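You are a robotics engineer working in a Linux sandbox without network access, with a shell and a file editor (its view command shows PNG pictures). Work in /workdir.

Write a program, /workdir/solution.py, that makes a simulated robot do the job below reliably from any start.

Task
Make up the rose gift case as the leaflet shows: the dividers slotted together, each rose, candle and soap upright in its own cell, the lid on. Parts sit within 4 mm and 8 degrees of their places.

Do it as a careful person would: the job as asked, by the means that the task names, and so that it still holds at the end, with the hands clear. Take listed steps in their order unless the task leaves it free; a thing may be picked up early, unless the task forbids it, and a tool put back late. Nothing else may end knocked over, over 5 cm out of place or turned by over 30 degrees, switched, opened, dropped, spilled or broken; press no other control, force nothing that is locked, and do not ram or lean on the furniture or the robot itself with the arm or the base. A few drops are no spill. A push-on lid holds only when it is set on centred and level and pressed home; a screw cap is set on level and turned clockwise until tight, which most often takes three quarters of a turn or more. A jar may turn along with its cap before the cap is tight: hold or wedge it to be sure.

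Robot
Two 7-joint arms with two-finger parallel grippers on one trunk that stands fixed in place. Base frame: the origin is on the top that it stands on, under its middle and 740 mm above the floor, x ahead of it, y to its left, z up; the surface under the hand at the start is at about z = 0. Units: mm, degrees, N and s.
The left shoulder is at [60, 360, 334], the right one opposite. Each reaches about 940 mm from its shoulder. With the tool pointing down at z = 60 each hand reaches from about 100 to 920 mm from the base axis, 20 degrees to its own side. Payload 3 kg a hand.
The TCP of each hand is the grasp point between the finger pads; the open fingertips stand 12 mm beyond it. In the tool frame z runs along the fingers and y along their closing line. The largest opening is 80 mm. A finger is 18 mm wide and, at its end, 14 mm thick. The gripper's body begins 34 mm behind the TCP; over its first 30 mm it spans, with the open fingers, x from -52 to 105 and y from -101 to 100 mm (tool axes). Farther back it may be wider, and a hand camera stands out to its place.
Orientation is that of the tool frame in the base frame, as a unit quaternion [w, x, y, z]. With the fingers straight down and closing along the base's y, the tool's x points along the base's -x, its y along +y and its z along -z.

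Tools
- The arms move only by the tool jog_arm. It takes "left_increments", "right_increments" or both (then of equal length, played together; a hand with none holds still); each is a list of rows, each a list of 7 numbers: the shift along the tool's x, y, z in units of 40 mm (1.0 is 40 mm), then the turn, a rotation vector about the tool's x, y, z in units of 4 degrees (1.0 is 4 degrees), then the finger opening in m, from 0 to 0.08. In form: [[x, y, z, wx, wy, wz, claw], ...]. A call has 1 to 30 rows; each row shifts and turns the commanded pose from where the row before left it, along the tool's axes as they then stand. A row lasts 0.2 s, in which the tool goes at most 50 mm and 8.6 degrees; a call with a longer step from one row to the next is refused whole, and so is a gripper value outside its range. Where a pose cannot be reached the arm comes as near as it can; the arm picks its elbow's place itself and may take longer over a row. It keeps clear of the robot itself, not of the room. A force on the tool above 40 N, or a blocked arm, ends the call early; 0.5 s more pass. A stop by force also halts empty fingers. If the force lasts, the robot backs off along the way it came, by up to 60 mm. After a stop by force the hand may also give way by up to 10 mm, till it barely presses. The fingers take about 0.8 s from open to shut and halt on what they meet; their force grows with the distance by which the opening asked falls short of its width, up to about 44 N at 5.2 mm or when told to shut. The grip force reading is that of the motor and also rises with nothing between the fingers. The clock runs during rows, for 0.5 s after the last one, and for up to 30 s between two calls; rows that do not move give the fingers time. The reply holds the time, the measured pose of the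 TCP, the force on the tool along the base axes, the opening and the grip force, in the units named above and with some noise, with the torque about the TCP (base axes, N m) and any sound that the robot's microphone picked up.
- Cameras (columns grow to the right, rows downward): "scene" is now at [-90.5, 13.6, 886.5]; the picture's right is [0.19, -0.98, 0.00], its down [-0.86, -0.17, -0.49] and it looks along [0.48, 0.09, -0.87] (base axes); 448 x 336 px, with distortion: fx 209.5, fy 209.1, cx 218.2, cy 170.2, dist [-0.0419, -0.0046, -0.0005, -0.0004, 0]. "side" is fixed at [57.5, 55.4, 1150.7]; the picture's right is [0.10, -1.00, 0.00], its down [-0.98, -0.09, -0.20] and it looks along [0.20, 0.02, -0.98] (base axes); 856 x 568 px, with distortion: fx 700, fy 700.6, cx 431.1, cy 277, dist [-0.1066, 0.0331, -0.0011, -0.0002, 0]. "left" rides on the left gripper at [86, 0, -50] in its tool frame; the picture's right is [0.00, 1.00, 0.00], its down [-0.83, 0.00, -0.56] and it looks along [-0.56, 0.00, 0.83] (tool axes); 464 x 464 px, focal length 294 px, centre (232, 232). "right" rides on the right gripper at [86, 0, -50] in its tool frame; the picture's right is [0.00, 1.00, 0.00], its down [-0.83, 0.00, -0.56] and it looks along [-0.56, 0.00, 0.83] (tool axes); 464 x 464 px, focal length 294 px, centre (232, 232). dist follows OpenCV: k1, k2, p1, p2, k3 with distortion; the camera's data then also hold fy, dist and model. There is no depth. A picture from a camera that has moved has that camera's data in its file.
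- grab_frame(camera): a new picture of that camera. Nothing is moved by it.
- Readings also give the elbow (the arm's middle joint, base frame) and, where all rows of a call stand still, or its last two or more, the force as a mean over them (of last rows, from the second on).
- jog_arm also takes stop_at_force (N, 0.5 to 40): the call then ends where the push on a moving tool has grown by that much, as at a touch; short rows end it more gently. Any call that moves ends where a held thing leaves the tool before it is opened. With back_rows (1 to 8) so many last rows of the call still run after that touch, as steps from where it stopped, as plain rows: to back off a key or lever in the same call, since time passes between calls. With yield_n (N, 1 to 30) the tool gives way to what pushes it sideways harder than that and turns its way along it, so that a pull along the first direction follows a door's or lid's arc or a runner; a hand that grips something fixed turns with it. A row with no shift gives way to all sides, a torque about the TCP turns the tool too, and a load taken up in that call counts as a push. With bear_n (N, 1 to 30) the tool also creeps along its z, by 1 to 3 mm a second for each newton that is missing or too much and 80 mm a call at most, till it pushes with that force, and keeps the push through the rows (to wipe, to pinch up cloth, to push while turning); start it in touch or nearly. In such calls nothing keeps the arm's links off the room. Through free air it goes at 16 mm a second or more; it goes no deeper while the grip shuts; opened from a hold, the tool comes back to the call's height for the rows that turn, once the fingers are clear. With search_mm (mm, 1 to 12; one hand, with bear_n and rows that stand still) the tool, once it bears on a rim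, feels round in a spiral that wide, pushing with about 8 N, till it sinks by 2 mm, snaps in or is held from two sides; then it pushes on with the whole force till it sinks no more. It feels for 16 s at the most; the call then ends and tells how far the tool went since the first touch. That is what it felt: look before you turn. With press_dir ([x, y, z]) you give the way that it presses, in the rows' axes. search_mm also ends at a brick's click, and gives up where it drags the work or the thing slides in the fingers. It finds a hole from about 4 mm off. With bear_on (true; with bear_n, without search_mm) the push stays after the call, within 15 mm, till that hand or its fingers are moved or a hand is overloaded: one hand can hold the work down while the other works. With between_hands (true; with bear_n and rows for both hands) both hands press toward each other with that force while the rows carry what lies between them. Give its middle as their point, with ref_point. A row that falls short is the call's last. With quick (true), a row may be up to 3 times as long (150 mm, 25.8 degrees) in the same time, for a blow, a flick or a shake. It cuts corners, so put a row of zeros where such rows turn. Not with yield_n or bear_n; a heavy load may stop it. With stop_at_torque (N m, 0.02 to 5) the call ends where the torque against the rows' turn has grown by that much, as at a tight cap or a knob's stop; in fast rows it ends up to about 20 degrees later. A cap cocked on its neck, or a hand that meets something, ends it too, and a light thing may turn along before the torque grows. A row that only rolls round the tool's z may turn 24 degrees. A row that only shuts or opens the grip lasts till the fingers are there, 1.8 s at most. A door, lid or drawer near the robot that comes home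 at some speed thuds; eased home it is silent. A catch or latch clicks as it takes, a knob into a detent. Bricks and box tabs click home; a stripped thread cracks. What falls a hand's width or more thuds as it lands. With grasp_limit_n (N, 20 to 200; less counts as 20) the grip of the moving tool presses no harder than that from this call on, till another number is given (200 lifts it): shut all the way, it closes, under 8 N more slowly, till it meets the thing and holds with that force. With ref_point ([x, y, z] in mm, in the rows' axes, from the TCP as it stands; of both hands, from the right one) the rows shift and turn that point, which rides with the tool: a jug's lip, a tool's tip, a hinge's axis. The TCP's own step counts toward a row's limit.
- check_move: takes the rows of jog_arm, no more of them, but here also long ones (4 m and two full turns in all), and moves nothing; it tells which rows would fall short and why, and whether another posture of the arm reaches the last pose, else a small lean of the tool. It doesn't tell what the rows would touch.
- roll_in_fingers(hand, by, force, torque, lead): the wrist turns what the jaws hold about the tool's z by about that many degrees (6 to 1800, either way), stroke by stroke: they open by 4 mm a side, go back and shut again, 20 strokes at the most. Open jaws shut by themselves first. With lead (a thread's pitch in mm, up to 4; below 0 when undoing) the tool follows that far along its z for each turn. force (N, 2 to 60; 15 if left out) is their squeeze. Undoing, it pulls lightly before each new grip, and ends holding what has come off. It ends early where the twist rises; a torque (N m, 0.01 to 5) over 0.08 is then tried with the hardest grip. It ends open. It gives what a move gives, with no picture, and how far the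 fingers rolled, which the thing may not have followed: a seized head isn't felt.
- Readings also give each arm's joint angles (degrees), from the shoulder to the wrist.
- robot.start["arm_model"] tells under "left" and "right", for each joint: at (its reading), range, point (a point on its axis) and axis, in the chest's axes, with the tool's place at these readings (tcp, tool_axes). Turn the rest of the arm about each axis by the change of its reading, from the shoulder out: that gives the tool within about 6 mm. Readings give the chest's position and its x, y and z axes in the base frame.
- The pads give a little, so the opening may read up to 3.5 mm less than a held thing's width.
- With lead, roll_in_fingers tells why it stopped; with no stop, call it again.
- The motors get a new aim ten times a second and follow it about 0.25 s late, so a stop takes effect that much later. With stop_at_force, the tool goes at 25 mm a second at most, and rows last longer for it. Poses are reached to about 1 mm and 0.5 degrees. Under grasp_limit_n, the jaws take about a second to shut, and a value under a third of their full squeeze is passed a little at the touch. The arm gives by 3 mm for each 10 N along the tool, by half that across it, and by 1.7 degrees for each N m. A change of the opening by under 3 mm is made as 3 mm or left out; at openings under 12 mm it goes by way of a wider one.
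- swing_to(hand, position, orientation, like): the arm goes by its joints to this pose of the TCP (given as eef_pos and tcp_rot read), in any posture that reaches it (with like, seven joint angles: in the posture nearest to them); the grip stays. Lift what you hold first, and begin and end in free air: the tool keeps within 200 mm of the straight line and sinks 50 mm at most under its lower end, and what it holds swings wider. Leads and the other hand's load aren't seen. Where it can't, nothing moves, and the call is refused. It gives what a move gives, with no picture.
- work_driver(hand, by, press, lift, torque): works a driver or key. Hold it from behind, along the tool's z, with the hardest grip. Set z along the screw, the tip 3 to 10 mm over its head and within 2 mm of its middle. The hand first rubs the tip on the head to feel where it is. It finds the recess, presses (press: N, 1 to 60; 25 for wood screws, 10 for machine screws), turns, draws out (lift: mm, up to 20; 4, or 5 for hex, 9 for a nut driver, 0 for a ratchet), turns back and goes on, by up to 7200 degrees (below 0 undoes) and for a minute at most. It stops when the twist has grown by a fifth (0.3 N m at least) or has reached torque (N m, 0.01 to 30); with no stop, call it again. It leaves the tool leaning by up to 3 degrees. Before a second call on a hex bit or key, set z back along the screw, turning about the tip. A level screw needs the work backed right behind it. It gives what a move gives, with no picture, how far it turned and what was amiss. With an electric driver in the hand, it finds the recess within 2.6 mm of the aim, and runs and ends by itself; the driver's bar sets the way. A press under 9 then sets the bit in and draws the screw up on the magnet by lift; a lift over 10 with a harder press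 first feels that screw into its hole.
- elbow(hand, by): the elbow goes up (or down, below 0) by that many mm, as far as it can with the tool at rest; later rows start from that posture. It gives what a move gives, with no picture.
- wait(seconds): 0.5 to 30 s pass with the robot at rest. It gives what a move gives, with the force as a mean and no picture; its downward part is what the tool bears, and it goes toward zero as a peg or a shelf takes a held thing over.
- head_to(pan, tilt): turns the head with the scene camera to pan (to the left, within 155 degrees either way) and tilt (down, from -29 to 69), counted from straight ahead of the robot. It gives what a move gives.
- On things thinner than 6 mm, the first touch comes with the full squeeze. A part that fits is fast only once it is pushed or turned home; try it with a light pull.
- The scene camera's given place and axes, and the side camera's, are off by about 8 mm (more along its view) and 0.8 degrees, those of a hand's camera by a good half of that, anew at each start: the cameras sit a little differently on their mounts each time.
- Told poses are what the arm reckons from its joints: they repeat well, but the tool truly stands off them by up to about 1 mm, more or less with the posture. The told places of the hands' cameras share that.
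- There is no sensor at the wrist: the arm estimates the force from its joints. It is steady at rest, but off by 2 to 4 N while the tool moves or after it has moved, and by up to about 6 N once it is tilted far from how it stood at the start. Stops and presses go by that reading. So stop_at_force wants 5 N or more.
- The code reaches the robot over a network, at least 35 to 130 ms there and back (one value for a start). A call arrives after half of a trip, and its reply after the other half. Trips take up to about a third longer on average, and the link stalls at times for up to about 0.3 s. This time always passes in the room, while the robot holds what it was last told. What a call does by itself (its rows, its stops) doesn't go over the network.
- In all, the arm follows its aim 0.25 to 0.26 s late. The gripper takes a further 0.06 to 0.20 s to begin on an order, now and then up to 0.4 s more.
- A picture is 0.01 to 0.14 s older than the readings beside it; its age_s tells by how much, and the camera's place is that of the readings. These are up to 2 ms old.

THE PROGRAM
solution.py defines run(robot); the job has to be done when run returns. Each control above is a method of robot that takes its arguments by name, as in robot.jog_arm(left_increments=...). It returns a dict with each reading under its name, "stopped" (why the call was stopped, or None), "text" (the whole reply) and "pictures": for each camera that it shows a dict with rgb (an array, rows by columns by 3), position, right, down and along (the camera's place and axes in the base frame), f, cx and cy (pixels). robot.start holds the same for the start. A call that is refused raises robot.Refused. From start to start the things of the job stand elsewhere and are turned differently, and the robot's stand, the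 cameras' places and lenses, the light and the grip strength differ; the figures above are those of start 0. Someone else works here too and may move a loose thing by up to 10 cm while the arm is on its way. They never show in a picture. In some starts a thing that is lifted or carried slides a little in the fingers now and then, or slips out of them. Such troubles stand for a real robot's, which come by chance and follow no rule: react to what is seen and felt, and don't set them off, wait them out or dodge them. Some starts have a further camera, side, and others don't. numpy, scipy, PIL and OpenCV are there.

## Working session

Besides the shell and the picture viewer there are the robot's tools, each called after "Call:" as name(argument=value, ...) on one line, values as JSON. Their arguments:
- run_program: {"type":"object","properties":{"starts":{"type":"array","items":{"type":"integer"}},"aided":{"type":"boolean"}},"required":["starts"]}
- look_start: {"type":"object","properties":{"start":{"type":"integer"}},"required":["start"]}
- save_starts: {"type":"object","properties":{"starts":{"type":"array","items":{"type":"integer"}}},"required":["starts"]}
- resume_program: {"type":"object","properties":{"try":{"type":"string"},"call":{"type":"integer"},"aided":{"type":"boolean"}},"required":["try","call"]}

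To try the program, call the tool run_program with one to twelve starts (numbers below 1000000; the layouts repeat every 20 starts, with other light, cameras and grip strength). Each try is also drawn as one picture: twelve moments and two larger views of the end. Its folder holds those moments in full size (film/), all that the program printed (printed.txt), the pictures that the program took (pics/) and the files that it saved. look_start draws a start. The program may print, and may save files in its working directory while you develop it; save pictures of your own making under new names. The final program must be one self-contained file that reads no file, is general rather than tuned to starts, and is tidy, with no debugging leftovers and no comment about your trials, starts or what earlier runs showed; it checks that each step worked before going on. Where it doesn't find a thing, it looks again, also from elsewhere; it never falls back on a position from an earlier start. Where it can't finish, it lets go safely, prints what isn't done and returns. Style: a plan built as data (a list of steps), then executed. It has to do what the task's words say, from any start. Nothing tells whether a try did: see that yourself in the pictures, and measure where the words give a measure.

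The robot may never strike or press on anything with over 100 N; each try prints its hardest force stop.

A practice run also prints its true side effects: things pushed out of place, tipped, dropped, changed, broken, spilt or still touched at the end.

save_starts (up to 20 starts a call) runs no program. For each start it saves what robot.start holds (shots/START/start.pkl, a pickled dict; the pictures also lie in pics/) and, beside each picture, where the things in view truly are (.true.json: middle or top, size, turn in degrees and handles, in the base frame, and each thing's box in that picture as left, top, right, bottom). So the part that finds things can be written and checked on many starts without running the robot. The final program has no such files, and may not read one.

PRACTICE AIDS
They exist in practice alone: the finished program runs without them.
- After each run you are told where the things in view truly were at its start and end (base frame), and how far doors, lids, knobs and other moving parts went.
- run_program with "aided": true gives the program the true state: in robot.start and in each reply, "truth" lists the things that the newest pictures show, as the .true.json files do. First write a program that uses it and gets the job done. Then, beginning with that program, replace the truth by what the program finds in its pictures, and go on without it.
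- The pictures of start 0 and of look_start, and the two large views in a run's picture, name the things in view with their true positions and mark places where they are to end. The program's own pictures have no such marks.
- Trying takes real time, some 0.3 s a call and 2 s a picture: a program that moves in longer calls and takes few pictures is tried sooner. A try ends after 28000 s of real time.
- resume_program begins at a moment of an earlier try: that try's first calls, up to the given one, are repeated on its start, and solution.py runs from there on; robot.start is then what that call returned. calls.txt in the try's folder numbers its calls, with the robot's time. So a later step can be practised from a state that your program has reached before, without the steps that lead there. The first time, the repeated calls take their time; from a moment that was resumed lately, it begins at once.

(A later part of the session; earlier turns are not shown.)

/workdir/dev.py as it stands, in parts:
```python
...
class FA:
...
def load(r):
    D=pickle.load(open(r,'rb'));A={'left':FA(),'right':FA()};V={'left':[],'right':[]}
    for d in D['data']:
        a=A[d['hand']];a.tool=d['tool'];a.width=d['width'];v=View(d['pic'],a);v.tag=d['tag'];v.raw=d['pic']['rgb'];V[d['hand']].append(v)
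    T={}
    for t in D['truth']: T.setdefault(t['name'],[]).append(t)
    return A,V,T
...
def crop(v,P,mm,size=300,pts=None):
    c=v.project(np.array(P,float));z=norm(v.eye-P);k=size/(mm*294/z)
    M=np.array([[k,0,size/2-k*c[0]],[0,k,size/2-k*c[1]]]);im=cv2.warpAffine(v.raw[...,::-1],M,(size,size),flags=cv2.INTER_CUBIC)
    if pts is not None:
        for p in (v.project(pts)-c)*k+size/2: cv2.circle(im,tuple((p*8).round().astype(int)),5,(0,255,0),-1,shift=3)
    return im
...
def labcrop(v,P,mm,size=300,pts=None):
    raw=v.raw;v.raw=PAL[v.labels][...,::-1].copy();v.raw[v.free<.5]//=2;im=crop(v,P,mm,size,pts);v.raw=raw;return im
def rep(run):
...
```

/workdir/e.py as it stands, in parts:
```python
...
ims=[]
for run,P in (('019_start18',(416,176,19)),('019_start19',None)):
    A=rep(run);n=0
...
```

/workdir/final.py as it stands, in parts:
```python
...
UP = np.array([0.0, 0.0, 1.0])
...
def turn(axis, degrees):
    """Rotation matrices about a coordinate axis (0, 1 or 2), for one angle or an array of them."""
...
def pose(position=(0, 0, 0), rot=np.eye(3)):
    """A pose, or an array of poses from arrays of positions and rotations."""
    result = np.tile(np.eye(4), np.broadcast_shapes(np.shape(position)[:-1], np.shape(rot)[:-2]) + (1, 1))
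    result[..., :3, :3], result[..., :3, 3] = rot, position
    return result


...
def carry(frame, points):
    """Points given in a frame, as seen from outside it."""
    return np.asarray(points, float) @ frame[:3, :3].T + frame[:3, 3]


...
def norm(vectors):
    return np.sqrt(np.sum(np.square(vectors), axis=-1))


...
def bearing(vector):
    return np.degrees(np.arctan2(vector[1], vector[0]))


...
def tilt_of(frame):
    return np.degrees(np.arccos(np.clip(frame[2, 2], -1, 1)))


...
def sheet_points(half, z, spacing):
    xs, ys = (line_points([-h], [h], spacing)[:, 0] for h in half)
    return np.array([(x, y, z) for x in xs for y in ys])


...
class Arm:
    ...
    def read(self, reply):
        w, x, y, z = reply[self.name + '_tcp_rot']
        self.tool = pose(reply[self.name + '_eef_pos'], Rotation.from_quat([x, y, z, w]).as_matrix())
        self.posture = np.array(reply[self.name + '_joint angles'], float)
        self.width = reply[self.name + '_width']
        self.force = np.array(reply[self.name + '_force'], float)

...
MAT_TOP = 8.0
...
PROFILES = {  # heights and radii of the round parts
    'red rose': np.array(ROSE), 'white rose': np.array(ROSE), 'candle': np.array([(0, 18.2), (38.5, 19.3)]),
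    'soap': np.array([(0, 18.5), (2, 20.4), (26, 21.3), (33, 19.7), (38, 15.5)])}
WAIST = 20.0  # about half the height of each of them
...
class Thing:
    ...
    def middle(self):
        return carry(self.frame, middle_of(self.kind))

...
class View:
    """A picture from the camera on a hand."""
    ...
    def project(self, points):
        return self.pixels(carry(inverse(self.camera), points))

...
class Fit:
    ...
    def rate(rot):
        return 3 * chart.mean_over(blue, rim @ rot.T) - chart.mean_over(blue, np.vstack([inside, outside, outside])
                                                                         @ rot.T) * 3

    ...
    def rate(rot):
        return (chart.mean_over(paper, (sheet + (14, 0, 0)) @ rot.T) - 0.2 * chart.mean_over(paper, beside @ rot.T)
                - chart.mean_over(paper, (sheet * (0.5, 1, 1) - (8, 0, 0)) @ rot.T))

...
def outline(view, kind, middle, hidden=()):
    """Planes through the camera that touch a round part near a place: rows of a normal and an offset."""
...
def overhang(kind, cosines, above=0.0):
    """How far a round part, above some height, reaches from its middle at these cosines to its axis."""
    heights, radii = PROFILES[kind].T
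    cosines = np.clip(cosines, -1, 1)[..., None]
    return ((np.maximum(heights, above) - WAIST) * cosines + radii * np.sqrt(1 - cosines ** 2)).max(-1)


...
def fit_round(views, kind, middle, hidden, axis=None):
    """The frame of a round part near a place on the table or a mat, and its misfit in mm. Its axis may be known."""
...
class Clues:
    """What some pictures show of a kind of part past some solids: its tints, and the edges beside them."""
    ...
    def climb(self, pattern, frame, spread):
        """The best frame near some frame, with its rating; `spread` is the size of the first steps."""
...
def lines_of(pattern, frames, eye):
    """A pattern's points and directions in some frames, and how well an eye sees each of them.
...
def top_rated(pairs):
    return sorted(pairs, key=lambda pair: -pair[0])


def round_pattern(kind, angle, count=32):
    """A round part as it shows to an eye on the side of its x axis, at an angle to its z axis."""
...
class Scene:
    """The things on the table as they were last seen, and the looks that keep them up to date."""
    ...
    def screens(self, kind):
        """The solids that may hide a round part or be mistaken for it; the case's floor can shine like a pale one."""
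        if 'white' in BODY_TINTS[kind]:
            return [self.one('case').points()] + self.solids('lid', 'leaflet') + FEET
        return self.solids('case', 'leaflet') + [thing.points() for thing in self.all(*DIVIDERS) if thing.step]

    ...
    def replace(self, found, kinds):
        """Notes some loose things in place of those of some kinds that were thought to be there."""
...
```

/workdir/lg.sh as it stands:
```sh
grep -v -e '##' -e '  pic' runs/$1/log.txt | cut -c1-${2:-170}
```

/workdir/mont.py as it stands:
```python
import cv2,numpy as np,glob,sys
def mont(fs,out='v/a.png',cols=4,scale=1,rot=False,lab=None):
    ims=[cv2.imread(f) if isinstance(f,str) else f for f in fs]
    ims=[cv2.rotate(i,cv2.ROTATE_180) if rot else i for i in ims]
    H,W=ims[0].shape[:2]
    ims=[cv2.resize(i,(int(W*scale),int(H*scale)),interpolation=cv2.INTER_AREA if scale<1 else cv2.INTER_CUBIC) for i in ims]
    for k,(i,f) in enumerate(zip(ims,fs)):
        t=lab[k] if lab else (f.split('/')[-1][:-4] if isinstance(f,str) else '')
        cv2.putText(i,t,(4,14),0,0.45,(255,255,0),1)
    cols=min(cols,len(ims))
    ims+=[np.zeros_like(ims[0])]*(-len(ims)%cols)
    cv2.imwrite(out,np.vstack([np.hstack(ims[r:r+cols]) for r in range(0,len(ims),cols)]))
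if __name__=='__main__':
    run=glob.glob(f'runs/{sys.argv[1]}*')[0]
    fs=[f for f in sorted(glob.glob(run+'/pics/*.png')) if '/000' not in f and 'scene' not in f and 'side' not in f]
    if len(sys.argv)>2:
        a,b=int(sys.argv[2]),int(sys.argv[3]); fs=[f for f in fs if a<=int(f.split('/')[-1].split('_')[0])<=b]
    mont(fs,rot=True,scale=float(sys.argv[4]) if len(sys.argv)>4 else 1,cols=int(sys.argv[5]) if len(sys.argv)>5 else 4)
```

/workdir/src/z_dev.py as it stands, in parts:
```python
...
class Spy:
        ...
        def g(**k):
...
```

```bash
cd /workdir; sh lg.sh 019_start18 150 | sed -n 1,200p | grep -n -i -A60 "INJECTED" | head -150
```

```text
71:INJECTED at [315.7  88.  103.8] 0.8
72:TROUBLE injected drop 
73-===== candle at (1, 0)
74-  state 5 call 240 
75-case [-0.3  0.2  0.1 -0.  -0.  -0. ] 0.91
76-in the case candle 0.85 [345.   38.7  25.9] 89.73
77-===== candle at (1, 0)
78-  state 6 call 262 
79-choose 12 []
80-choose 12 []
81-choose 12 [('r', 19), ('r', 19), ('r', 18), ('l', 26), ('l', 32), ('l', 32)]
82-hold left candle [345.   38.7  25.9] [ 0.1 18.6 20.1] 90.27 2.09 [ 47.4   7.2   1.  151.   -0.3  21.8 -26.4]
83-gripped 27.2
84-TROUBLE the left arm stopped in row 2 (left hand): the held thing left the tool; the commanded pose is now the measured one 
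85-===== candle at (1, 0)
86-  state 7 call 271 
87-case [ 0.3 -0.  -0.1 -0.  -0.   0. ] 0.91
88-in the case candle 0.94 [345.2  37.8  25. ] 89.84
89-===== candle at (1, 0)
90-  state 8 call 295 
91-choose 16 []
92-choose 16 []
93-choose 16 [('r', 19), ('r', 14), ('r', 8), ('l', 25), ('l', 29), ('l', 22)]
94-hold left candle [345.2  37.8  25. ] [ 0.5 19.5 20.1] 90.16 9.42 [ 47.6   7.3   0.9 150.8  -0.3  21.9 -26.3]
95-gripped 33.3
96-put down at [415.  175.1  37.4] 179.84
97-left 2.1
98-===== candle at (1, 0)
99-  state 9 call 311 
100-found [('red rose', 289.0, -298.0, 28.0, 0), ('red rose', 382.0, -234.0, 29.0, 12), ('red rose', 400.0, -77.0, 21.0, 85), ('red rose', 360.0, -384.0, 
101-closely [ 326.7 -131.9   28. ] 0.0 [0. 0. 1.]
102-choose 72 [('r', 113), ('r', 107), ('r', 102), ('l', 107), ('l', 105), ('l', 103)]
103-hold right candle [ 326.7 -131.9   28. ] [ 0.   0.  40.5] 170.0 -120.0 [ 26.4  -0.1  15.1 157.6  -5.9  32.1 -13.2]
104-round (array([-0.2, -0.3,  1. ]), np.float64(0.8116703553202909), np.float32(0.76011455))
105-gripped 36.8
106-case [-1.6 -0.3 -0.7 -0.1  0.  -0.1] 0.78
107-lowered [-0.4 -0.8  0. ] [-0.3 -0.8 -0.2]
108-case [ 0.7 -0.3 -1.  -0.   0.1  0.1] 0.85
109-in cell candle [-2.  -1.2] 0.93 1.0
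110-offset 2.33
111-===== candle at (-1, 0)
112-  state 10 call 352 
113-found [('candle', 414.0, 176.0, 22.0, 97)]
114-closely [415.2 175.4  21.2] 80.99 [ 0.1 -1.   0.2]
115-choose 38 [('r', 72), ('r', 83), ('r', 77), ('l', 68), ('l', 56), ('l', 75)]
116-hold right candle [415.2 175.4  21.2] [ 0.  0. 28.] 120.0 -84.47 [  2.   49.   48.4 117.  -50.4  21.2 -13.8]
117-round (array([0.2, 0. , 0.5]), np.float64(1.3968820453721555), np.float32(0.3116531))
118-TROUBLE the candle is not where it was 
119-===== candle at (-1, 0)
120-  state 11 call 375 
121-===== candle at (-1, 0)
122-  state 12 call 382 
123-found [('candle', 415.0, 177.0, 23.0, 97)]
124-closely [415.3 178.   21.1] 96.7 [-0.  -1.  -0.1]
125-choose 22 [('r', 32), ('r', 18), ('l', 39), ('l', 26)]
126-hold left candle [415.3 178.   21.1] [ 0.3 16.9 26. ] 120.0 -90.98 [ -26.5   45.7   69.1  131.9  -65.2   85.5 -183.5]
127-round (array([-0.,  0., -0.]), np.float64(1.6625157904717056), np.float32(0.18930928))
128-TROUBLE the candle is not where it was 
129-===== candle at (-1, 0)
130-  state 13 call 404 
131-lid [394.7 393.8   6.4] 1.14 193 349
132-===== candle at (-1, 0)
```

```bash
cd /workdir; cat > t40.py <<'E'
exec(open('dev.py').read())
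R=rep('019_start18');ims=[]
for k in (61,62,63,64,65,66,67):
    v=R[k];t=[t for t in v.truth if 'candle' in t['name']]
    print(k,v.tag,[(x['name'],x.get('middle'),x.get('turn'),x.get('tilt')) for x in t])
print(t)
E
python3 t40.py
```

```text
61 attempt/set_in/set_in/hover_over/measure_hold [('votive candle', None, None, 0), ('votive candle', None, None, 90)]
62 attempt/check/inspect [('votive candle', None, None, 0), ('votive candle', None, None, 90)]
63 attempt/find/look_around/pair_over [('votive candle', None, None, 0), ('votive candle', None, None, 90)]
64 attempt/find/look_around/pair_over [('votive candle', None, None, 0), ('votive candle', None, None, 90)]
65 attempt/find/look_closely/pair_over [('votive candle', None, None, 0), ('votive candle', None, None, 90)]
66 attempt/find/look_closely/pair_over [('votive candle', None, None, 0), ('votive candle', None, None, 90)]
67 attempt/clear_up/set_aside/take [('votive candle', None, None, 0), ('votive candle', None, None, 90)]
[{'name': 'votive candle', 'centre': [314.0, 87.0, 25.0], 'size': [38.0, 37.0, 40.0], 'yaw': 8.0, 'tilt': 0, 'foot_top_z': [5.0, 45.0]}, {'name': 'votive candle', 'centre': [415.0, 176.0, 19.0], 'size': [38.0, 37.0, 40.0], 'yaw': -180.0, 'tilt': 90, 'foot_top_z': [-4.0, 41.0]}]
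```

```bash
cd /workdir; cat > t40.py <<'E'
exec(open('dev.py').read())
R=rep('019_start18');ims=[];P=np.array([415,176,19.])
for k in (63,64,65,66,67): ims.append(crop(R[k],P,80,260))
for k in (63,64,65,66,67): ims.append(labcrop(R[k],P,80,260))
R=rep('019_start19')
ks=[k for k in range(45,len(R)) if 'closely' in R[k].tag or 'take' in R[k].tag]
print([(k,R[k].tag[-25:]) for k in ks])
ks=ks[:5]
def tp(v): return np.array([t['centre'] for t in v.truth if 'candle' in t['name'] and t['tilt']>40][0])
for k in ks: ims.append(crop(R[k],tp(R[k]),80,260))
for k in ks: ims.append(labcrop(R[k],tp(R[k]),80,260))
mont(ims,cols=5)
E
python3 t40.py
```

```text
[(52, 'nd/look_closely/pair_over'), (53, 'nd/look_closely/pair_over'), (54, 'attempt/take'), (59, 'nd/look_closely/pair_over'), (60, 'nd/look_closely/pair_over'), (63, 'nd/look_closely/pair_over'), (64, 'nd/look_closely/pair_over'), (67, 'nd/look_closely/pair_over'), (68, 'nd/look_closely/pair_over'), (71, 'nd/look_closely/pair_over'), (72, 'nd/look_closely/pair_over'), (75, 'nd/look_closely/pair_over'), (76, 'nd/look_closely/pair_over'), (77, 'attempt/take'), (82, 'nd/look_closely/pair_over'), (83, 'nd/look_closely/pair_over'), (84, '/<genexpr>/set_aside/take'), (88, 'nd/look_closely/pair_over'), (89, 'nd/look_closely/pair_over'), (90, 't/clear_up/set_aside/take'), (95, 'nd/look_closely/pair_over'), (96, 'nd/look_closely/pair_over'), (97, 't/clear_up/set_aside/take'), (102, 'nd/look_closely/pair_over'), (103, 'nd/look_closely/pair_over'), (104, 't/clear_up/set_aside/take'), (109, 'nd/look_closely/pair_over'), (110, 'nd/look_closely/pair_over'), (111, 't/clear_up/set_aside/take'), (116, 'nd/look_closely/pair_over'), (117, 'nd/look_closely/pair_over'), (118, 't/clear_up/set_aside/take'), (123, 'nd/look_closely/pair_over'), (124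, 'nd/look_closely/pair_over'), (125, 't/clear_up/set_aside/take'), (130, 'nd/look_closely/pair_over'), (131, 'nd/look_closely/pair_over'), (132, 't/clear_up/set_aside/take')]
```

View /workdir/v/a.png

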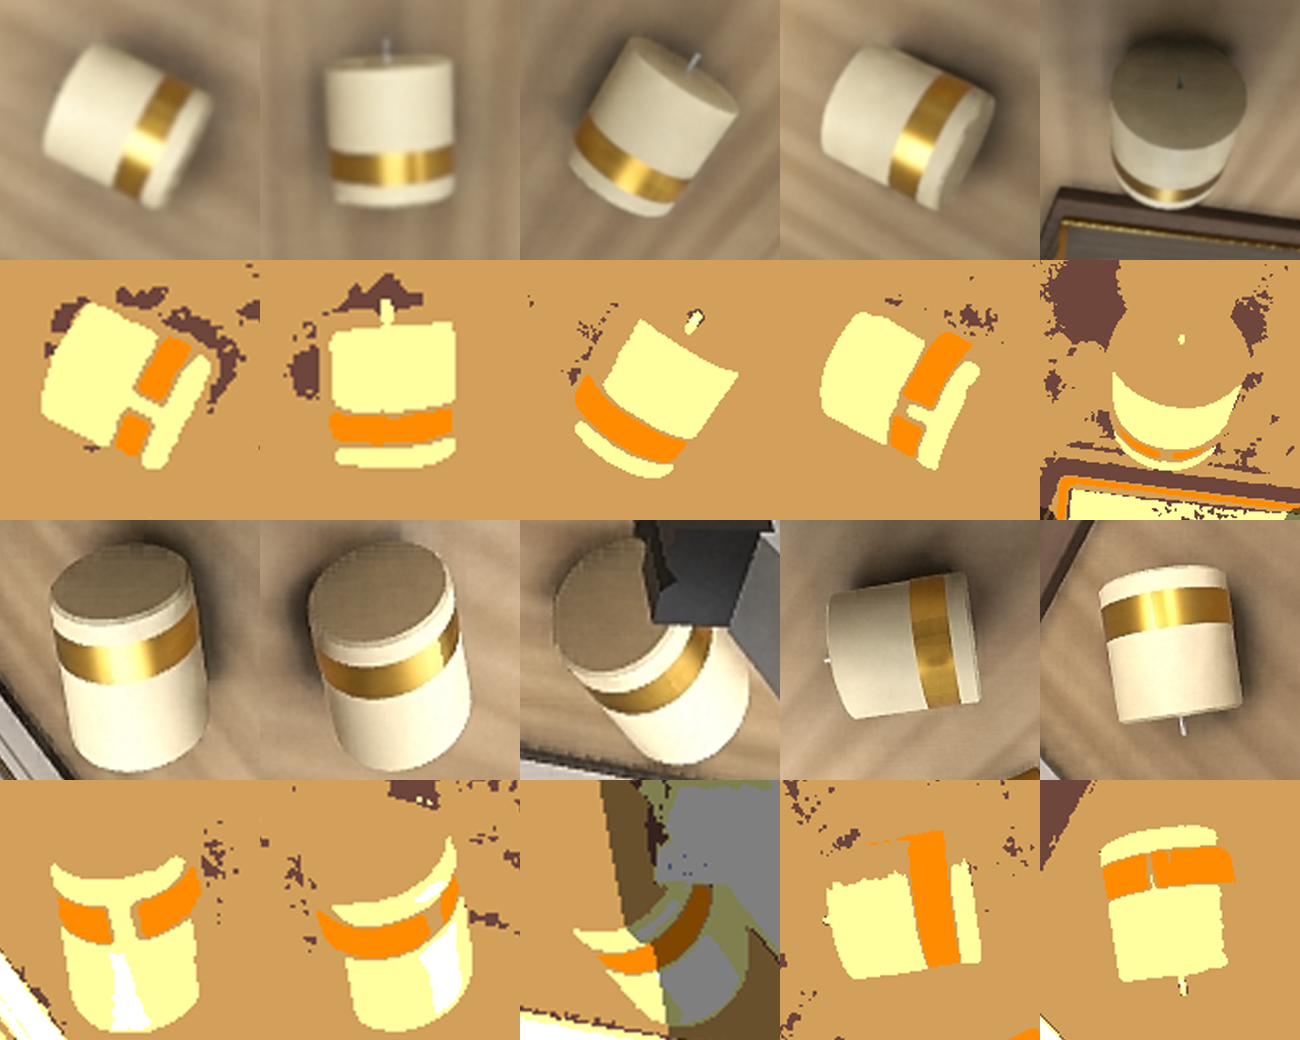

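```bash
cd /workdir; ls runs | tr '\n' ' '; cat > t41.py <<'E'
exec(open('dev.py').read())
import os
S=[]
for r in sorted(os.listdir('runs')):
    if not os.path.exists(f'runs/{r}/data.pkl') or r<'010': continue
    try: D=pickle.load(open(f'runs/{r}/data.pkl','rb'))['data']
    except Exception as e: print(r,e); continue
    k=0
    while k<len(D)-1:
        if 'look_closely' in D[k]['tag'] and 'look_closely' in D[k+1]['tag'] and D[k].get('truth'):
            S.append((r,k));k+=2
        else: k+=1
print(len(S),S)
pickle.dump(S,open('v/close.pkl','wb'))
E
python3 t41.py
```

```text
002_start8 003_start1 004_start1 005_start13 005_start8 006_start0 006_start1 006_start10 006_start11 006_start14 006_start15 006_start17 006_start18 006_start2 006_start4 006_start5 006_start9 007_start2 007_start7 008_start2 008_start7 009_start13 009_start2 009_start4 009_start7 010_start0 010_start13 010_start4 010_start7 011_start4 012_start11 012_start13 012_start15 012_start4 013_start0 013_start3 013_start6 013_start7 014_start12 014_start3 014_start6 015_start3 016_start3 016_start7 017_start10 017_start11 017_start12 017_start8 018_start1 018_start11 018_start14 018_start2 018_start5 018_start9 019_start16 019_start17 019_start18 019_start19 88 [('010_start0', 66), ('010_start7', 48), ('010_start7', 68), ('012_start13', 68), ('012_start13', 95), ('012_start13', 106), ('012_start4', 71), ('012_start4', 83), ('014_start6', 68), ('017_start10', 42), ('017_start10', 55), ('017_start10', 76), ('017_start11', 98), ('017_start11', 105), ('017_start11', 112), ('017_start8', 126), ('017_start8', 132), ('017_start8', 149), ('017_start8', 189), ('018_start1', 65), ('018_start1', 72), ('018_start1', 78), ('018_start1', 95), ('018_start1', 106), ('018_start1', 112), ('018_start11', 33), ('018_start11',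 41), ('018_start11', 45), ('018_start11', 49), ('018_start11', 53), ('018_start11', 57), ('018_start11', 61), ('018_start11', 65), ('018_start11', 69), ('018_start11', 73), ('018_start11', 77), ('018_start11', 81), ('018_start11', 85), ('018_start11', 89), ('018_start11', 93), ('018_start11', 97), ('018_start11', 101), ('018_start11', 105), ('018_start14', 91), ('018_start2', 56), ('018_start2', 93), ('018_start5', 62), ('018_start5', 84), ('018_start9', 47), ('018_start9', 59), ('018_start9', 66), ('018_start9', 73), ('019_start16', 61), ('019_start16', 68), ('019_start16', 74), ('019_start16', 85), ('019_start16', 112), ('019_start17', 52), ('019_start17', 75), ('019_start17', 82), ('019_start17', 89), ('019_start17', 96), ('019_start17', 103), ('019_start18', 58), ('019_start18', 65), ('019_start18', 72), ('019_start18', 79), ('019_start18', 86), ('019_start18', 93), ('019_start18', 100), ('019_start18', 107), ('019_start18', 114), ('019_start18', 121), ('019_start18', 128), ('019_start19', 52), ('019_start19', 59), ('019_start19', 63), ('019_start19', 67), ('019_start19', 71), ('019_start19', 75), ('019_start19', 82), ('019_start19', 88), ('019_start19', 95), ('019_start19', 102), ('019_start19', 109), ('019_start19', 116), ('019_start19', 123), ('019_start19', 130)]
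```

```bash
cd /workdir; cat > t42.py <<'E'
exec(open('dev.py').read())
S=pickle.load(open('v/close.pkl','rb'))
NAMES={'votive candle':'candle'}
def kind_of(n):
    return 'candle' if 'candle' in n else 'soap' if 'soap' in n else 'white rose' if 'white' in n else 'red rose' if 'rose' in n and 'case' not in n and 'leaf' not in n else None
def aim(v):
    return v
CASES=[]
import functools
@functools.lru_cache(1)
def R_(r): return rep(r)
for r,k in S:
    if r=='018_start11': continue
    R=R_(r);a,b=R[k],R[k+1]
    # the target: thing that both views centre on
    T=[t for t in a.things if t.kind in PROFILES and not t.step]
    t=min(T,key=lambda t:norm(a.project(t.middle())-b.project(t.middle()))+norm(a.project(t.middle())-(231.5,180)))
    tr=[x for x in b.truth+a.truth if kind_of(x['name'])==t.kind]
    if not tr: continue
    x=min(tr,key=lambda x:norm(np.array(x['centre'])-t.middle()))
    sc=Scene();sc.things=a.things
    views=[R[k-1],a,b] if R[k-1].arm.name==a.arm.name else [a,b]
    nxt=R[k+2] if k+2<len(R) and R[k+2].tag.endswith('take') else None
    for v in views+[nxt]:
        if v: v.things=None
    CASES.append((r,k,t.kind,t.frame,np.array(x['centre']),x['tilt'],views,sc.screens(t.kind),nxt))
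pickle.dump(CASES,open('/tmp/close_cases.pkl','wb'))
print(len(CASES))
E
python3 t42.py; ls -la /tmp/close_cases.pkl; df -h /tmp /workdir | cat; free -g
```

```text
-rw-r--r-- 1 agent agent 1479771185 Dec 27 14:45 /tmp/close_cases.pkl
Filesystem      Size  Used Avail Use% Mounted on
/dev/vda        252G  5.8G   76G   8% /
/dev/vda        252G  5.8G   76G   8% /
               total        used        free      shared  buff/cache   available
Mem:               3           0           3           0           0           3
Swap:              0           0           0bash:  8587 Killed                     python3 t42.py
```

```bash
cd /workdir; rm /tmp/close_cases.pkl; python3 - <<'E'
s=open('t42.py').read()
s=s.replace("""    for v in views+[nxt]:
        if v: v.things=None
    CASES.append((r,k,t.kind,t.frame,np.array(x['centre']),x['tilt'],views,sc.screens(t.kind),nxt))""","""    pk=lambda v: v and (dict(rgb=v.raw,position=v.told[:3,3],right=v.told[:3,0],down=v.told[:3,1],along=v.told[:3,2],f=v.focal,cx=v.centre[0]+.5,cy=v.centre[1]+.5),v.tool,v.width,v.arm.lens,v.arm.cast)
    CASES.append((r,k,t.kind,t.frame,np.array(x['centre']),x['tilt'],[pk(v) for v in views],sc.screens(t.kind),pk(nxt)))""")
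open('t42.py','w').write(s)
E
python3 t42.py; ls -la /tmp/close_cases.pkl
cat > cc.py <<'E'
exec(open('dev.py').read())
CASES=pickle.load(open('/tmp/close_cases.pkl','rb'))
def mk(p):
    if not p: return None
    a=FA();a.tool,a.width,a.lens,a.cast=p[1:];v=View(p[0],a);v.raw=p[0]['rgb'];return v
E
cat > t43.py <<'E'
exec(open('cc.py').read())
def edge_fit(views,kind,middle,hidden):
    clues,found=Clues(views,kind,hidden),[]
    pattern = np.array([round_pattern(kind, angle) for angle in range(0, 181, 4)])
    places=middle*(1,1,0)+sheet_points((8,8),0,4)
    for tilt, foot in product((0, 30, 85, 180), (0,MAT_TOP)):
        rots = turn(2, np.arange(0, 360, 15 if 0 < tilt < 180 else 360)) @ turn(0, tilt)
        frames = (pose(places[:, None] + (foot + WAIST) * UP, rots) @ pose(-WAIST * UP)).reshape(-1, 4, 4)
        found.append(clues.climb(pattern, frames[clues.rate(pattern, frames).argmax()], [2.5, 2.5, 2.5, 9, 9, 0]))
    return top_rated(found)[0]
for r,k,kind,f0,c,tilt,vs,hid,nxt in CASES:
    vs=[mk(v) for v in vs];m=carry(f0,WAIST*UP)
    f,mis=fit_round(vs,kind,m,hid)
    t0=time.time();rt,g=edge_fit(vs,kind,m,hid)
    print(r[2:],k,kind[:8].ljust(8),tilt,'| old',*(( (carry(f,WAIST*UP)-c).round(),round(tilt_of(f)),round(bearing(f[:3,2])),round(mis,1)) if f is not None else ()),'| new',(carry(g,WAIST*UP)-c).round(),round(tilt_of(g)),round(bearing(g[:3,2])),round(rt,2),round(time.time()-t0,1))
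E
python3 t43.py
```

```text
56
-rw-r--r-- 1 agent agent 144831691 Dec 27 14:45 /tmp/close_cases.pkl
0_start7 48 candle   0 | old [-1.  1.  1.] 0 0 0.4 | new [-1.  0.  1.] 1 136 0.91 0.5
2_start13 68 soap     22 | old [0. 1. 2.] 18 8 0.6 | new [0. 1. 2.] 21 8 0.81 0.7
2_start13 95 red rose 78 | old [-0.  1.  2.] 92 -86 0.7 | new [-0.  0. -1.] 79 -85 1.02 0.8
2_start13 106 red rose 78 | old [-0. -2.  1.] 83 93 0.9 | new [-0. -1.  0.] 79 94 1.05 0.8
2_start4 71 candle   19 | old [-0.  2.  1.] 17 93 0.4 | new [-0.  2.  1.] 18 92 0.9 0.8
2_start4 83 soap     16 | old [1. 0. 2.] 14 -12 0.5 | new [-0.  0. -3.] 163 -167 0.79 0.8
7_start10 42 candle   19 | old [-1. -0. -1.] 15 -97 0.7 | new [-0. -1.  0.] 16 -89 0.82 0.6
7_start10 55 candle   90 | old [-0.  1.  5.] 76 90 0.5 | new [-0.  1.  1.] 87 92 0.76 0.6
7_start11 98 soap     23 | old [ 0. -1.  2.] 23 -5 0.5 | new [-2. -1. -3.] 159 173 0.81 0.6
7_start11 105 soap     0 | old [-1. -1.  3.] 0 0 1.0 | new [-1. -1. -4.] 178 141 0.74 0.7
7_start8 126 candle   69 | old [-1. -2. -0.] 72 95 0.6 | new [-1. -1.  1.] 73 92 0.85 0.6
7_start8 132 candle   0 | old [-1. -0.  1.] 0 0 0.5 | new [-1. -0.  2.] 4 58 0.93 0.6
7_start8 189 red rose 61 | old [ 1. -2. -1.] 64 92 0.4 | new [ 0. -0.  0.] 53 93 0.87 0.6
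8_start1 65 soap     21 | old [1. 0. 1.] 17 93 0.4 | new [ 1. -1. -3.] 160 -88 0.75 0.6
8_start1 95 red rose 78 | old [ 0. -2.  2.] 76 90 0.7 | new [ 0. -1.  1.] 75 91 1.01 0.7
8_start1 106 red rose 78 | old [-0.  1.  1.] 85 -4 1.0 | new [ 0.  1. -0.] 79 -1 1.02 0.7
8_start1 112 red rose 78 | old [-1.  1. -1.] 83 -44 1.1 | new [ 0.  0. -2.] 78 -41 1.02 0.7
8_start14 91 red rose 78 | old [0. 0. 0.] 79 -72 0.7 | new [ 0. -0.  0.] 78 -72 1.06 0.6
8_start2 56 candle   16 | old [-1.  1.  1.] 17 93 0.3 | new [-1.  1.  1.] 14 92 0.97 0.6
8_start2 93 red rose 78 | old [-0.  1.  1.] 85 -89 0.8 | new [-0.  0. -1.] 75 -90 1.04 0.6
8_start5 84 red rose 78 | old [0. 1. 1.] 78 -92 0.5 | new [ 0.  1. -0.] 74 -92 1.09 0.5
8_start9 47 candle   17 | old [-0.  0.  1.] 17 93 0.2 | new [-0.  0.  0.] 15 98 0.94 0.5
8_start9 59 soap     0 | old [ 0. -1.  3.] 0 0 1.2 | new [ 0. -0. -3.] 178 137 0.76 0.6
8_start9 66 soap     0 | old [-1.  0.  2.] 0 0 0.6 | new [-1.  0.  2.] 1 -177 0.78 0.5
9_start16 61 soap     20 | old [0. 0. 2.] 17 93 0.7 | new [0. 1. 2.] 17 100 0.77 0.5
9_start16 112 red rose 0 | old [-0.  1.  0.] 0 0 0.9 | new [-0.  0. -0.] 1 51 0.86 0.6
9_start17 52 candle   16 | old [-0.  2.  0.] 17 93 0.4 | new [ 1.  2. -1.] 12 120 0.88 0.5
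9_start17 75 soap     0 | old [-0.  0.  2.] 0 0 0.8 | new [-0.  0. -5.] 178 -57 0.74 0.7
9_start17 82 soap     0 | old [-0.  1.  2.] 0 0 0.8 | new [ 0.  1. -4.] 178 91 0.74 0.5
9_start17 89 soap     0 | old [-0. -1.  2.] 0 0 0.5 | new [ 0. -1.  1.] 1 -161 0.79 0.5
9_start17 96 soap     0 | old [ 0. -0.  2.] 0 0 0.6 | new [ 0. -1.  2.] 0 -52 0.8 0.5
9_start18 58 candle   0 | old [1. 0. 1.] 0 0 0.6 | new [0. 0. 1.] 5 -123 0.9 0.6
9_start18 65 candle   90 | old [ 0. -1.  2.] 81 -84 1.6 | new [-0. -1.  1.] 95 -90 0.86 0.6
9_start18 72 candle   90 | old [0. 2. 2.] 97 -91 1.6 | new [1. 1. 0.] 96 -88 0.81 0.6
9_start18 79 candle   90 | old [0. 2. 2.] 97 -91 1.8 | new [0. 1. 0.] 96 -88 0.76 0.5
9_start18 86 candle   90 | old [-0.  1.  2.] 92 -86 1.2 | new [-1. -0.  1.] 94 -91 0.84 0.6
9_start18 93 candle   90 | old [ 1. -1.  3.] 20 113 1.8 | new [0. 1. 1.] 95 -88 0.81 0.6
9_start18 100 candle   90 | old [0. 2. 2.] 97 -91 1.7 | new [0. 1. 0.] 96 -88 0.81 0.5
9_start18 107 candle   90 | old [0. 1. 2.] 97 -91 1.5 | new [0. 0. 1.] 94 -88 0.77 0.5
9_start18 114 candle   90 | old [-0.  2.  2.] 97 -91 1.9 | new [0. 1. 0.] 96 -89 0.82 0.5
9_start18 121 candle   90 | old [0. 0. 2.] 97 -91 1.4 | new [-0. -1.  1.] 86 -92 0.74 0.7
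9_start18 128 candle   90 | old [ 1. -1.  3.] 20 113 1.9 | new [1. 1. 1.] 96 -89 0.77 0.7
9_start19 52 candle   0 | old [-0.  0.  0.] 0 0 0.6 | new [-0.  0.  0.] 2 171 0.96 0.5
9_start19 59 candle   90 | old [-1. -0.  1.] 97 47 1.4 | new [ 1.  0. -0.] 90 49 0.95 0.6
9_start19 63 candle   90 | old [-1.  0.  1.] 92 51 1.6 | new [1. 1. 0.] 90 49 0.92 0.6
9_start19 67 candle   90 | old [-1.  0.  1.] 92 51 1.4 | new [ 1.  1. -0.] 91 49 0.95 0.6
9_start19 71 candle   90 | old [-1.  0.  1.] 92 51 1.5 | new [ 2. -1.  3.] 91 48 0.88 0.5
9_start19 75 candle   90 | old [-0.  3.  9.] 34 -127 1.5 | new [ 1.  5. -3.] 79 51 0.7 0.5
9_start19 82 candle   90 | old [-1. -0.  1.] 93 19 1.5 | new [ 1. -0. -1.] 92 19 0.98 0.5
9_start19 88 candle   90 | old [-1.  1. -0.] 92 -1 1.0 | new [-0.  1. -1.] 91 -1 0.96 0.5
9_start19 95 candle   90 | old [-1.  2. -0.] 88 3 1.2 | new [ 0.  1. -1.] 90 0 1.08 0.5
9_start19 102 candle   90 | old [-1.  2. -0.] 92 -1 1.1 | new [-0.  1. -1.] 90 0 0.96 0.5
9_start19 109 candle   90 | old [-1.  2. -0.] 92 -1 1.0 | new [-0.  1. -1.] 90 0 1.09 0.5
9_start19 116 candle   90 | old [-1.  2.  0.] 92 -1 1.1 | new [ 0.  1. -1.] 90 0 0.97 0.5
9_start19 123 candle   90 | old [-1.  2. -0.] 92 -1 1.0 | new [ 0.  1. -1.] 90 0 0.97 0.6
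9_start19 130 candle   90 | old [-1.  2. -0.] 92 -1 1.3 | new [ 0.  1. -1.] 90 0 0.96 0.6
```

```bash
cd /workdir; cat > t44.py <<'E'
exec(open('cc.py').read())
ims=[]
for r,k,kind,f0,c,tilt,vs,hid,nxt in CASES:
    if kind!='soap' or len(ims)>=20: continue
    vs=[mk(v) for v in vs];m=carry(f0,WAIST*UP)
    f,mis=fit_round(vs,kind,m,hid)
    pattern = np.array([round_pattern(kind, angle) for angle in range(0, 181, 4)])
    for v in vs[-2:]:
        P=lines_of(pattern,f[None],v.eye)[0][0][:32]
        ims.append(crop(v,c,64,260,P))
mont(ims,cols=5)
E
python3 t44.py
```

```text
(no output)
```

View /workdir/v/a.png

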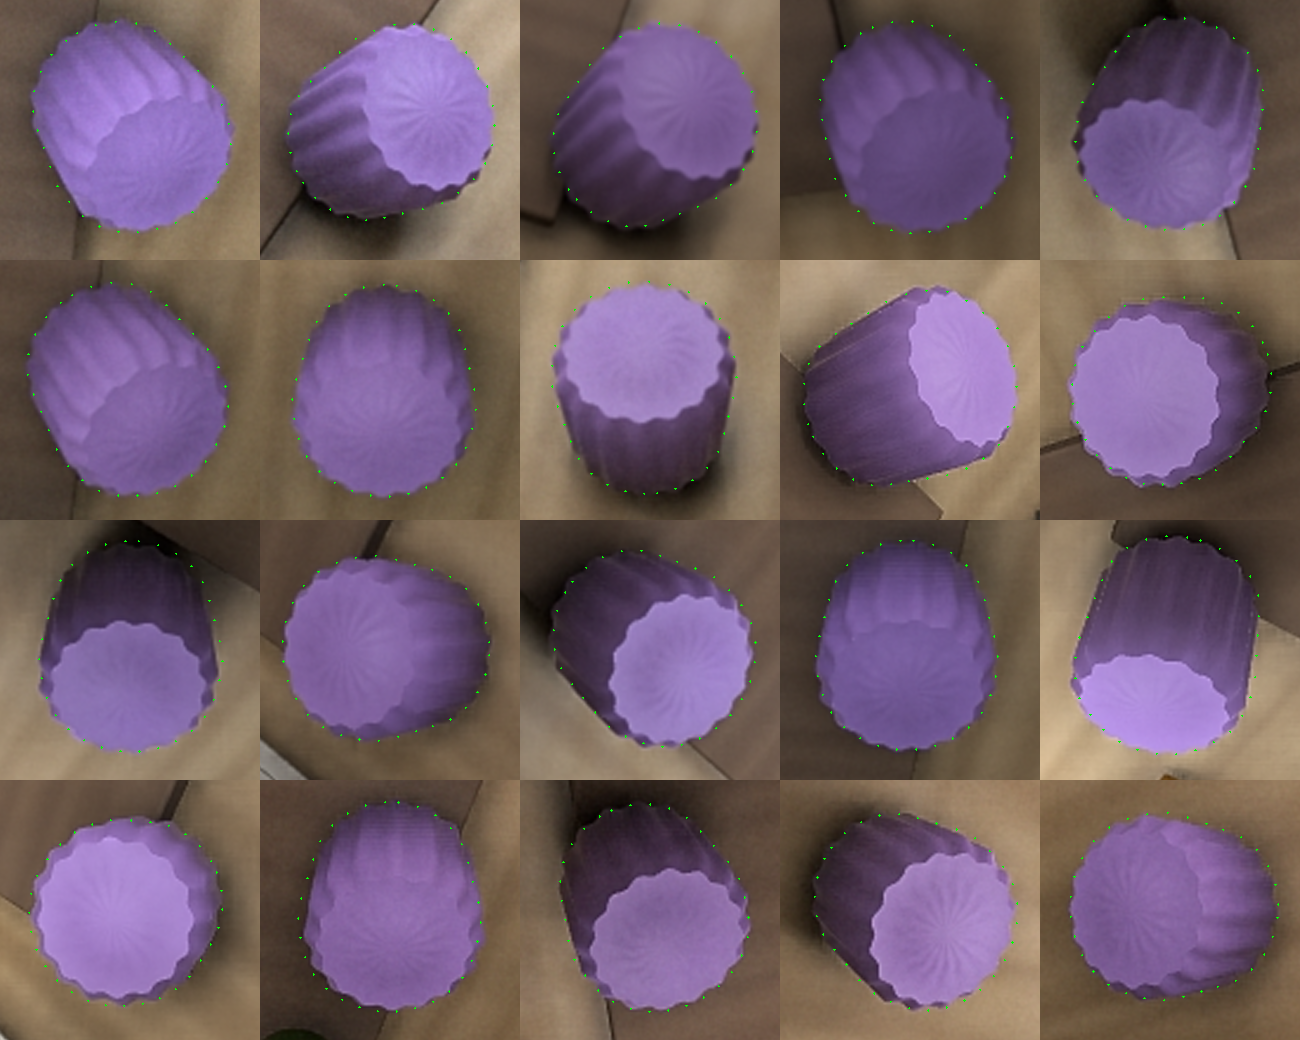

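```bash
cd /workdir; cat > t45.py <<'E'
exec(open('cc.py').read())
from scipy.optimize import least_squares
G=[]
for r,k,kind,f0,c,tilt,vs,hid,nxt in CASES:
    if kind!='soap': continue
    vs=[mk(v) for v in vs[-2:]+[nxt]*bool(nxt)];m=carry(f0,WAIST*UP)
    f,mis=fit_round(vs,kind,m,hid)
    pl=np.vstack([outline(v,kind,c,hid) for v in vs])
    a=f[:3,2]
    if tilt: a=turn(2,bearing(a))@turn(1,tilt)@UP
    G.append((pl,a,c))
H=np.array([0,3,10,20,28,34,38.])
def res(x):
    prof=x[:7];z0,z1=x[7:9];h=H.copy();h=z0+h*(z1-z0)/38;out=[]
    for (pl,a,c),d in zip(G,x[9:].reshape(-1,3)):
        cs=pl[:,:3]@a
        sup=((h-19)*cs[:,None]+prof*np.sqrt(1-cs[:,None]**2)).max(1)
        out+=list(pl[:,3]-pl[:,:3]@(c+d)-sup);out+=list(2*d)
    return np.r_[out,0.3*np.diff(prof,2)]
x=np.r_[17,19,20,21,21,20,17,0,38,np.zeros(3*len(G))]
o=least_squares(res,x,loss='soft_l1',f_scale=0.5)
print(o.x[:9],np.median(abs(o.fun)),o.x[9:].reshape(-1,3))
import collections
cs=np.concatenate([pl[:,:3]@a for pl,a,c in G]);hh=np.concatenate([pl[:,3]-pl[:,:3]@(c+d) for (pl,a,c),d in zip(G,o.x[9:].reshape(-1,3))])
for lo in np.arange(-1,1,.1):
    m=(cs>lo)&(cs<lo+.1)
    if m.sum(): print(round(lo+.05,2),m.sum(),np.median(hh[m]).round(1),np.median(overhang('soap',cs[m])+cs[m]).round(1))
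E
python3 t45.py
```

```text
[18.83 19.95 20.61 20.82 20.87 20.4  18.06  0.09 36.29] 0.30780480248370345 [[-0.48  0.69  0.41]
 [ 0.57  0.38  0.25]
 [-0.83 -0.97  0.16]
 [-1.15 -0.64  0.47]
 [ 0.43 -0.17  0.67]
 [ 0.17 -0.47  0.91]
 [-0.72  0.05 -0.15]
 [-0.16 -0.09 -0.19]
 [-0.19  0.5  -0.66]
 [ 0.25  0.9  -0.14]
 [ 0.19 -0.46 -0.48]
 [ 0.33 -0.18 -0.21]]
-0.65 7 26.0 26.5
-0.55 31 25.8 26.3
-0.45 84 25.3 25.8
-0.35 276 24.4 25.1
-0.25 186 23.4 24.1
-0.15 163 22.0 22.7
-0.05 139 21.0 21.3
0.05 121 21.2 21.6
0.15 127 22.3 22.1
0.25 126 23.1 22.6
0.35 151 23.8 23.4
0.45 156 24.3 23.9
0.55 245 24.6 24.2
0.65 179 24.9 24.2
0.75 46 25.1 24.5
0.85 8 24.6 24.5
```

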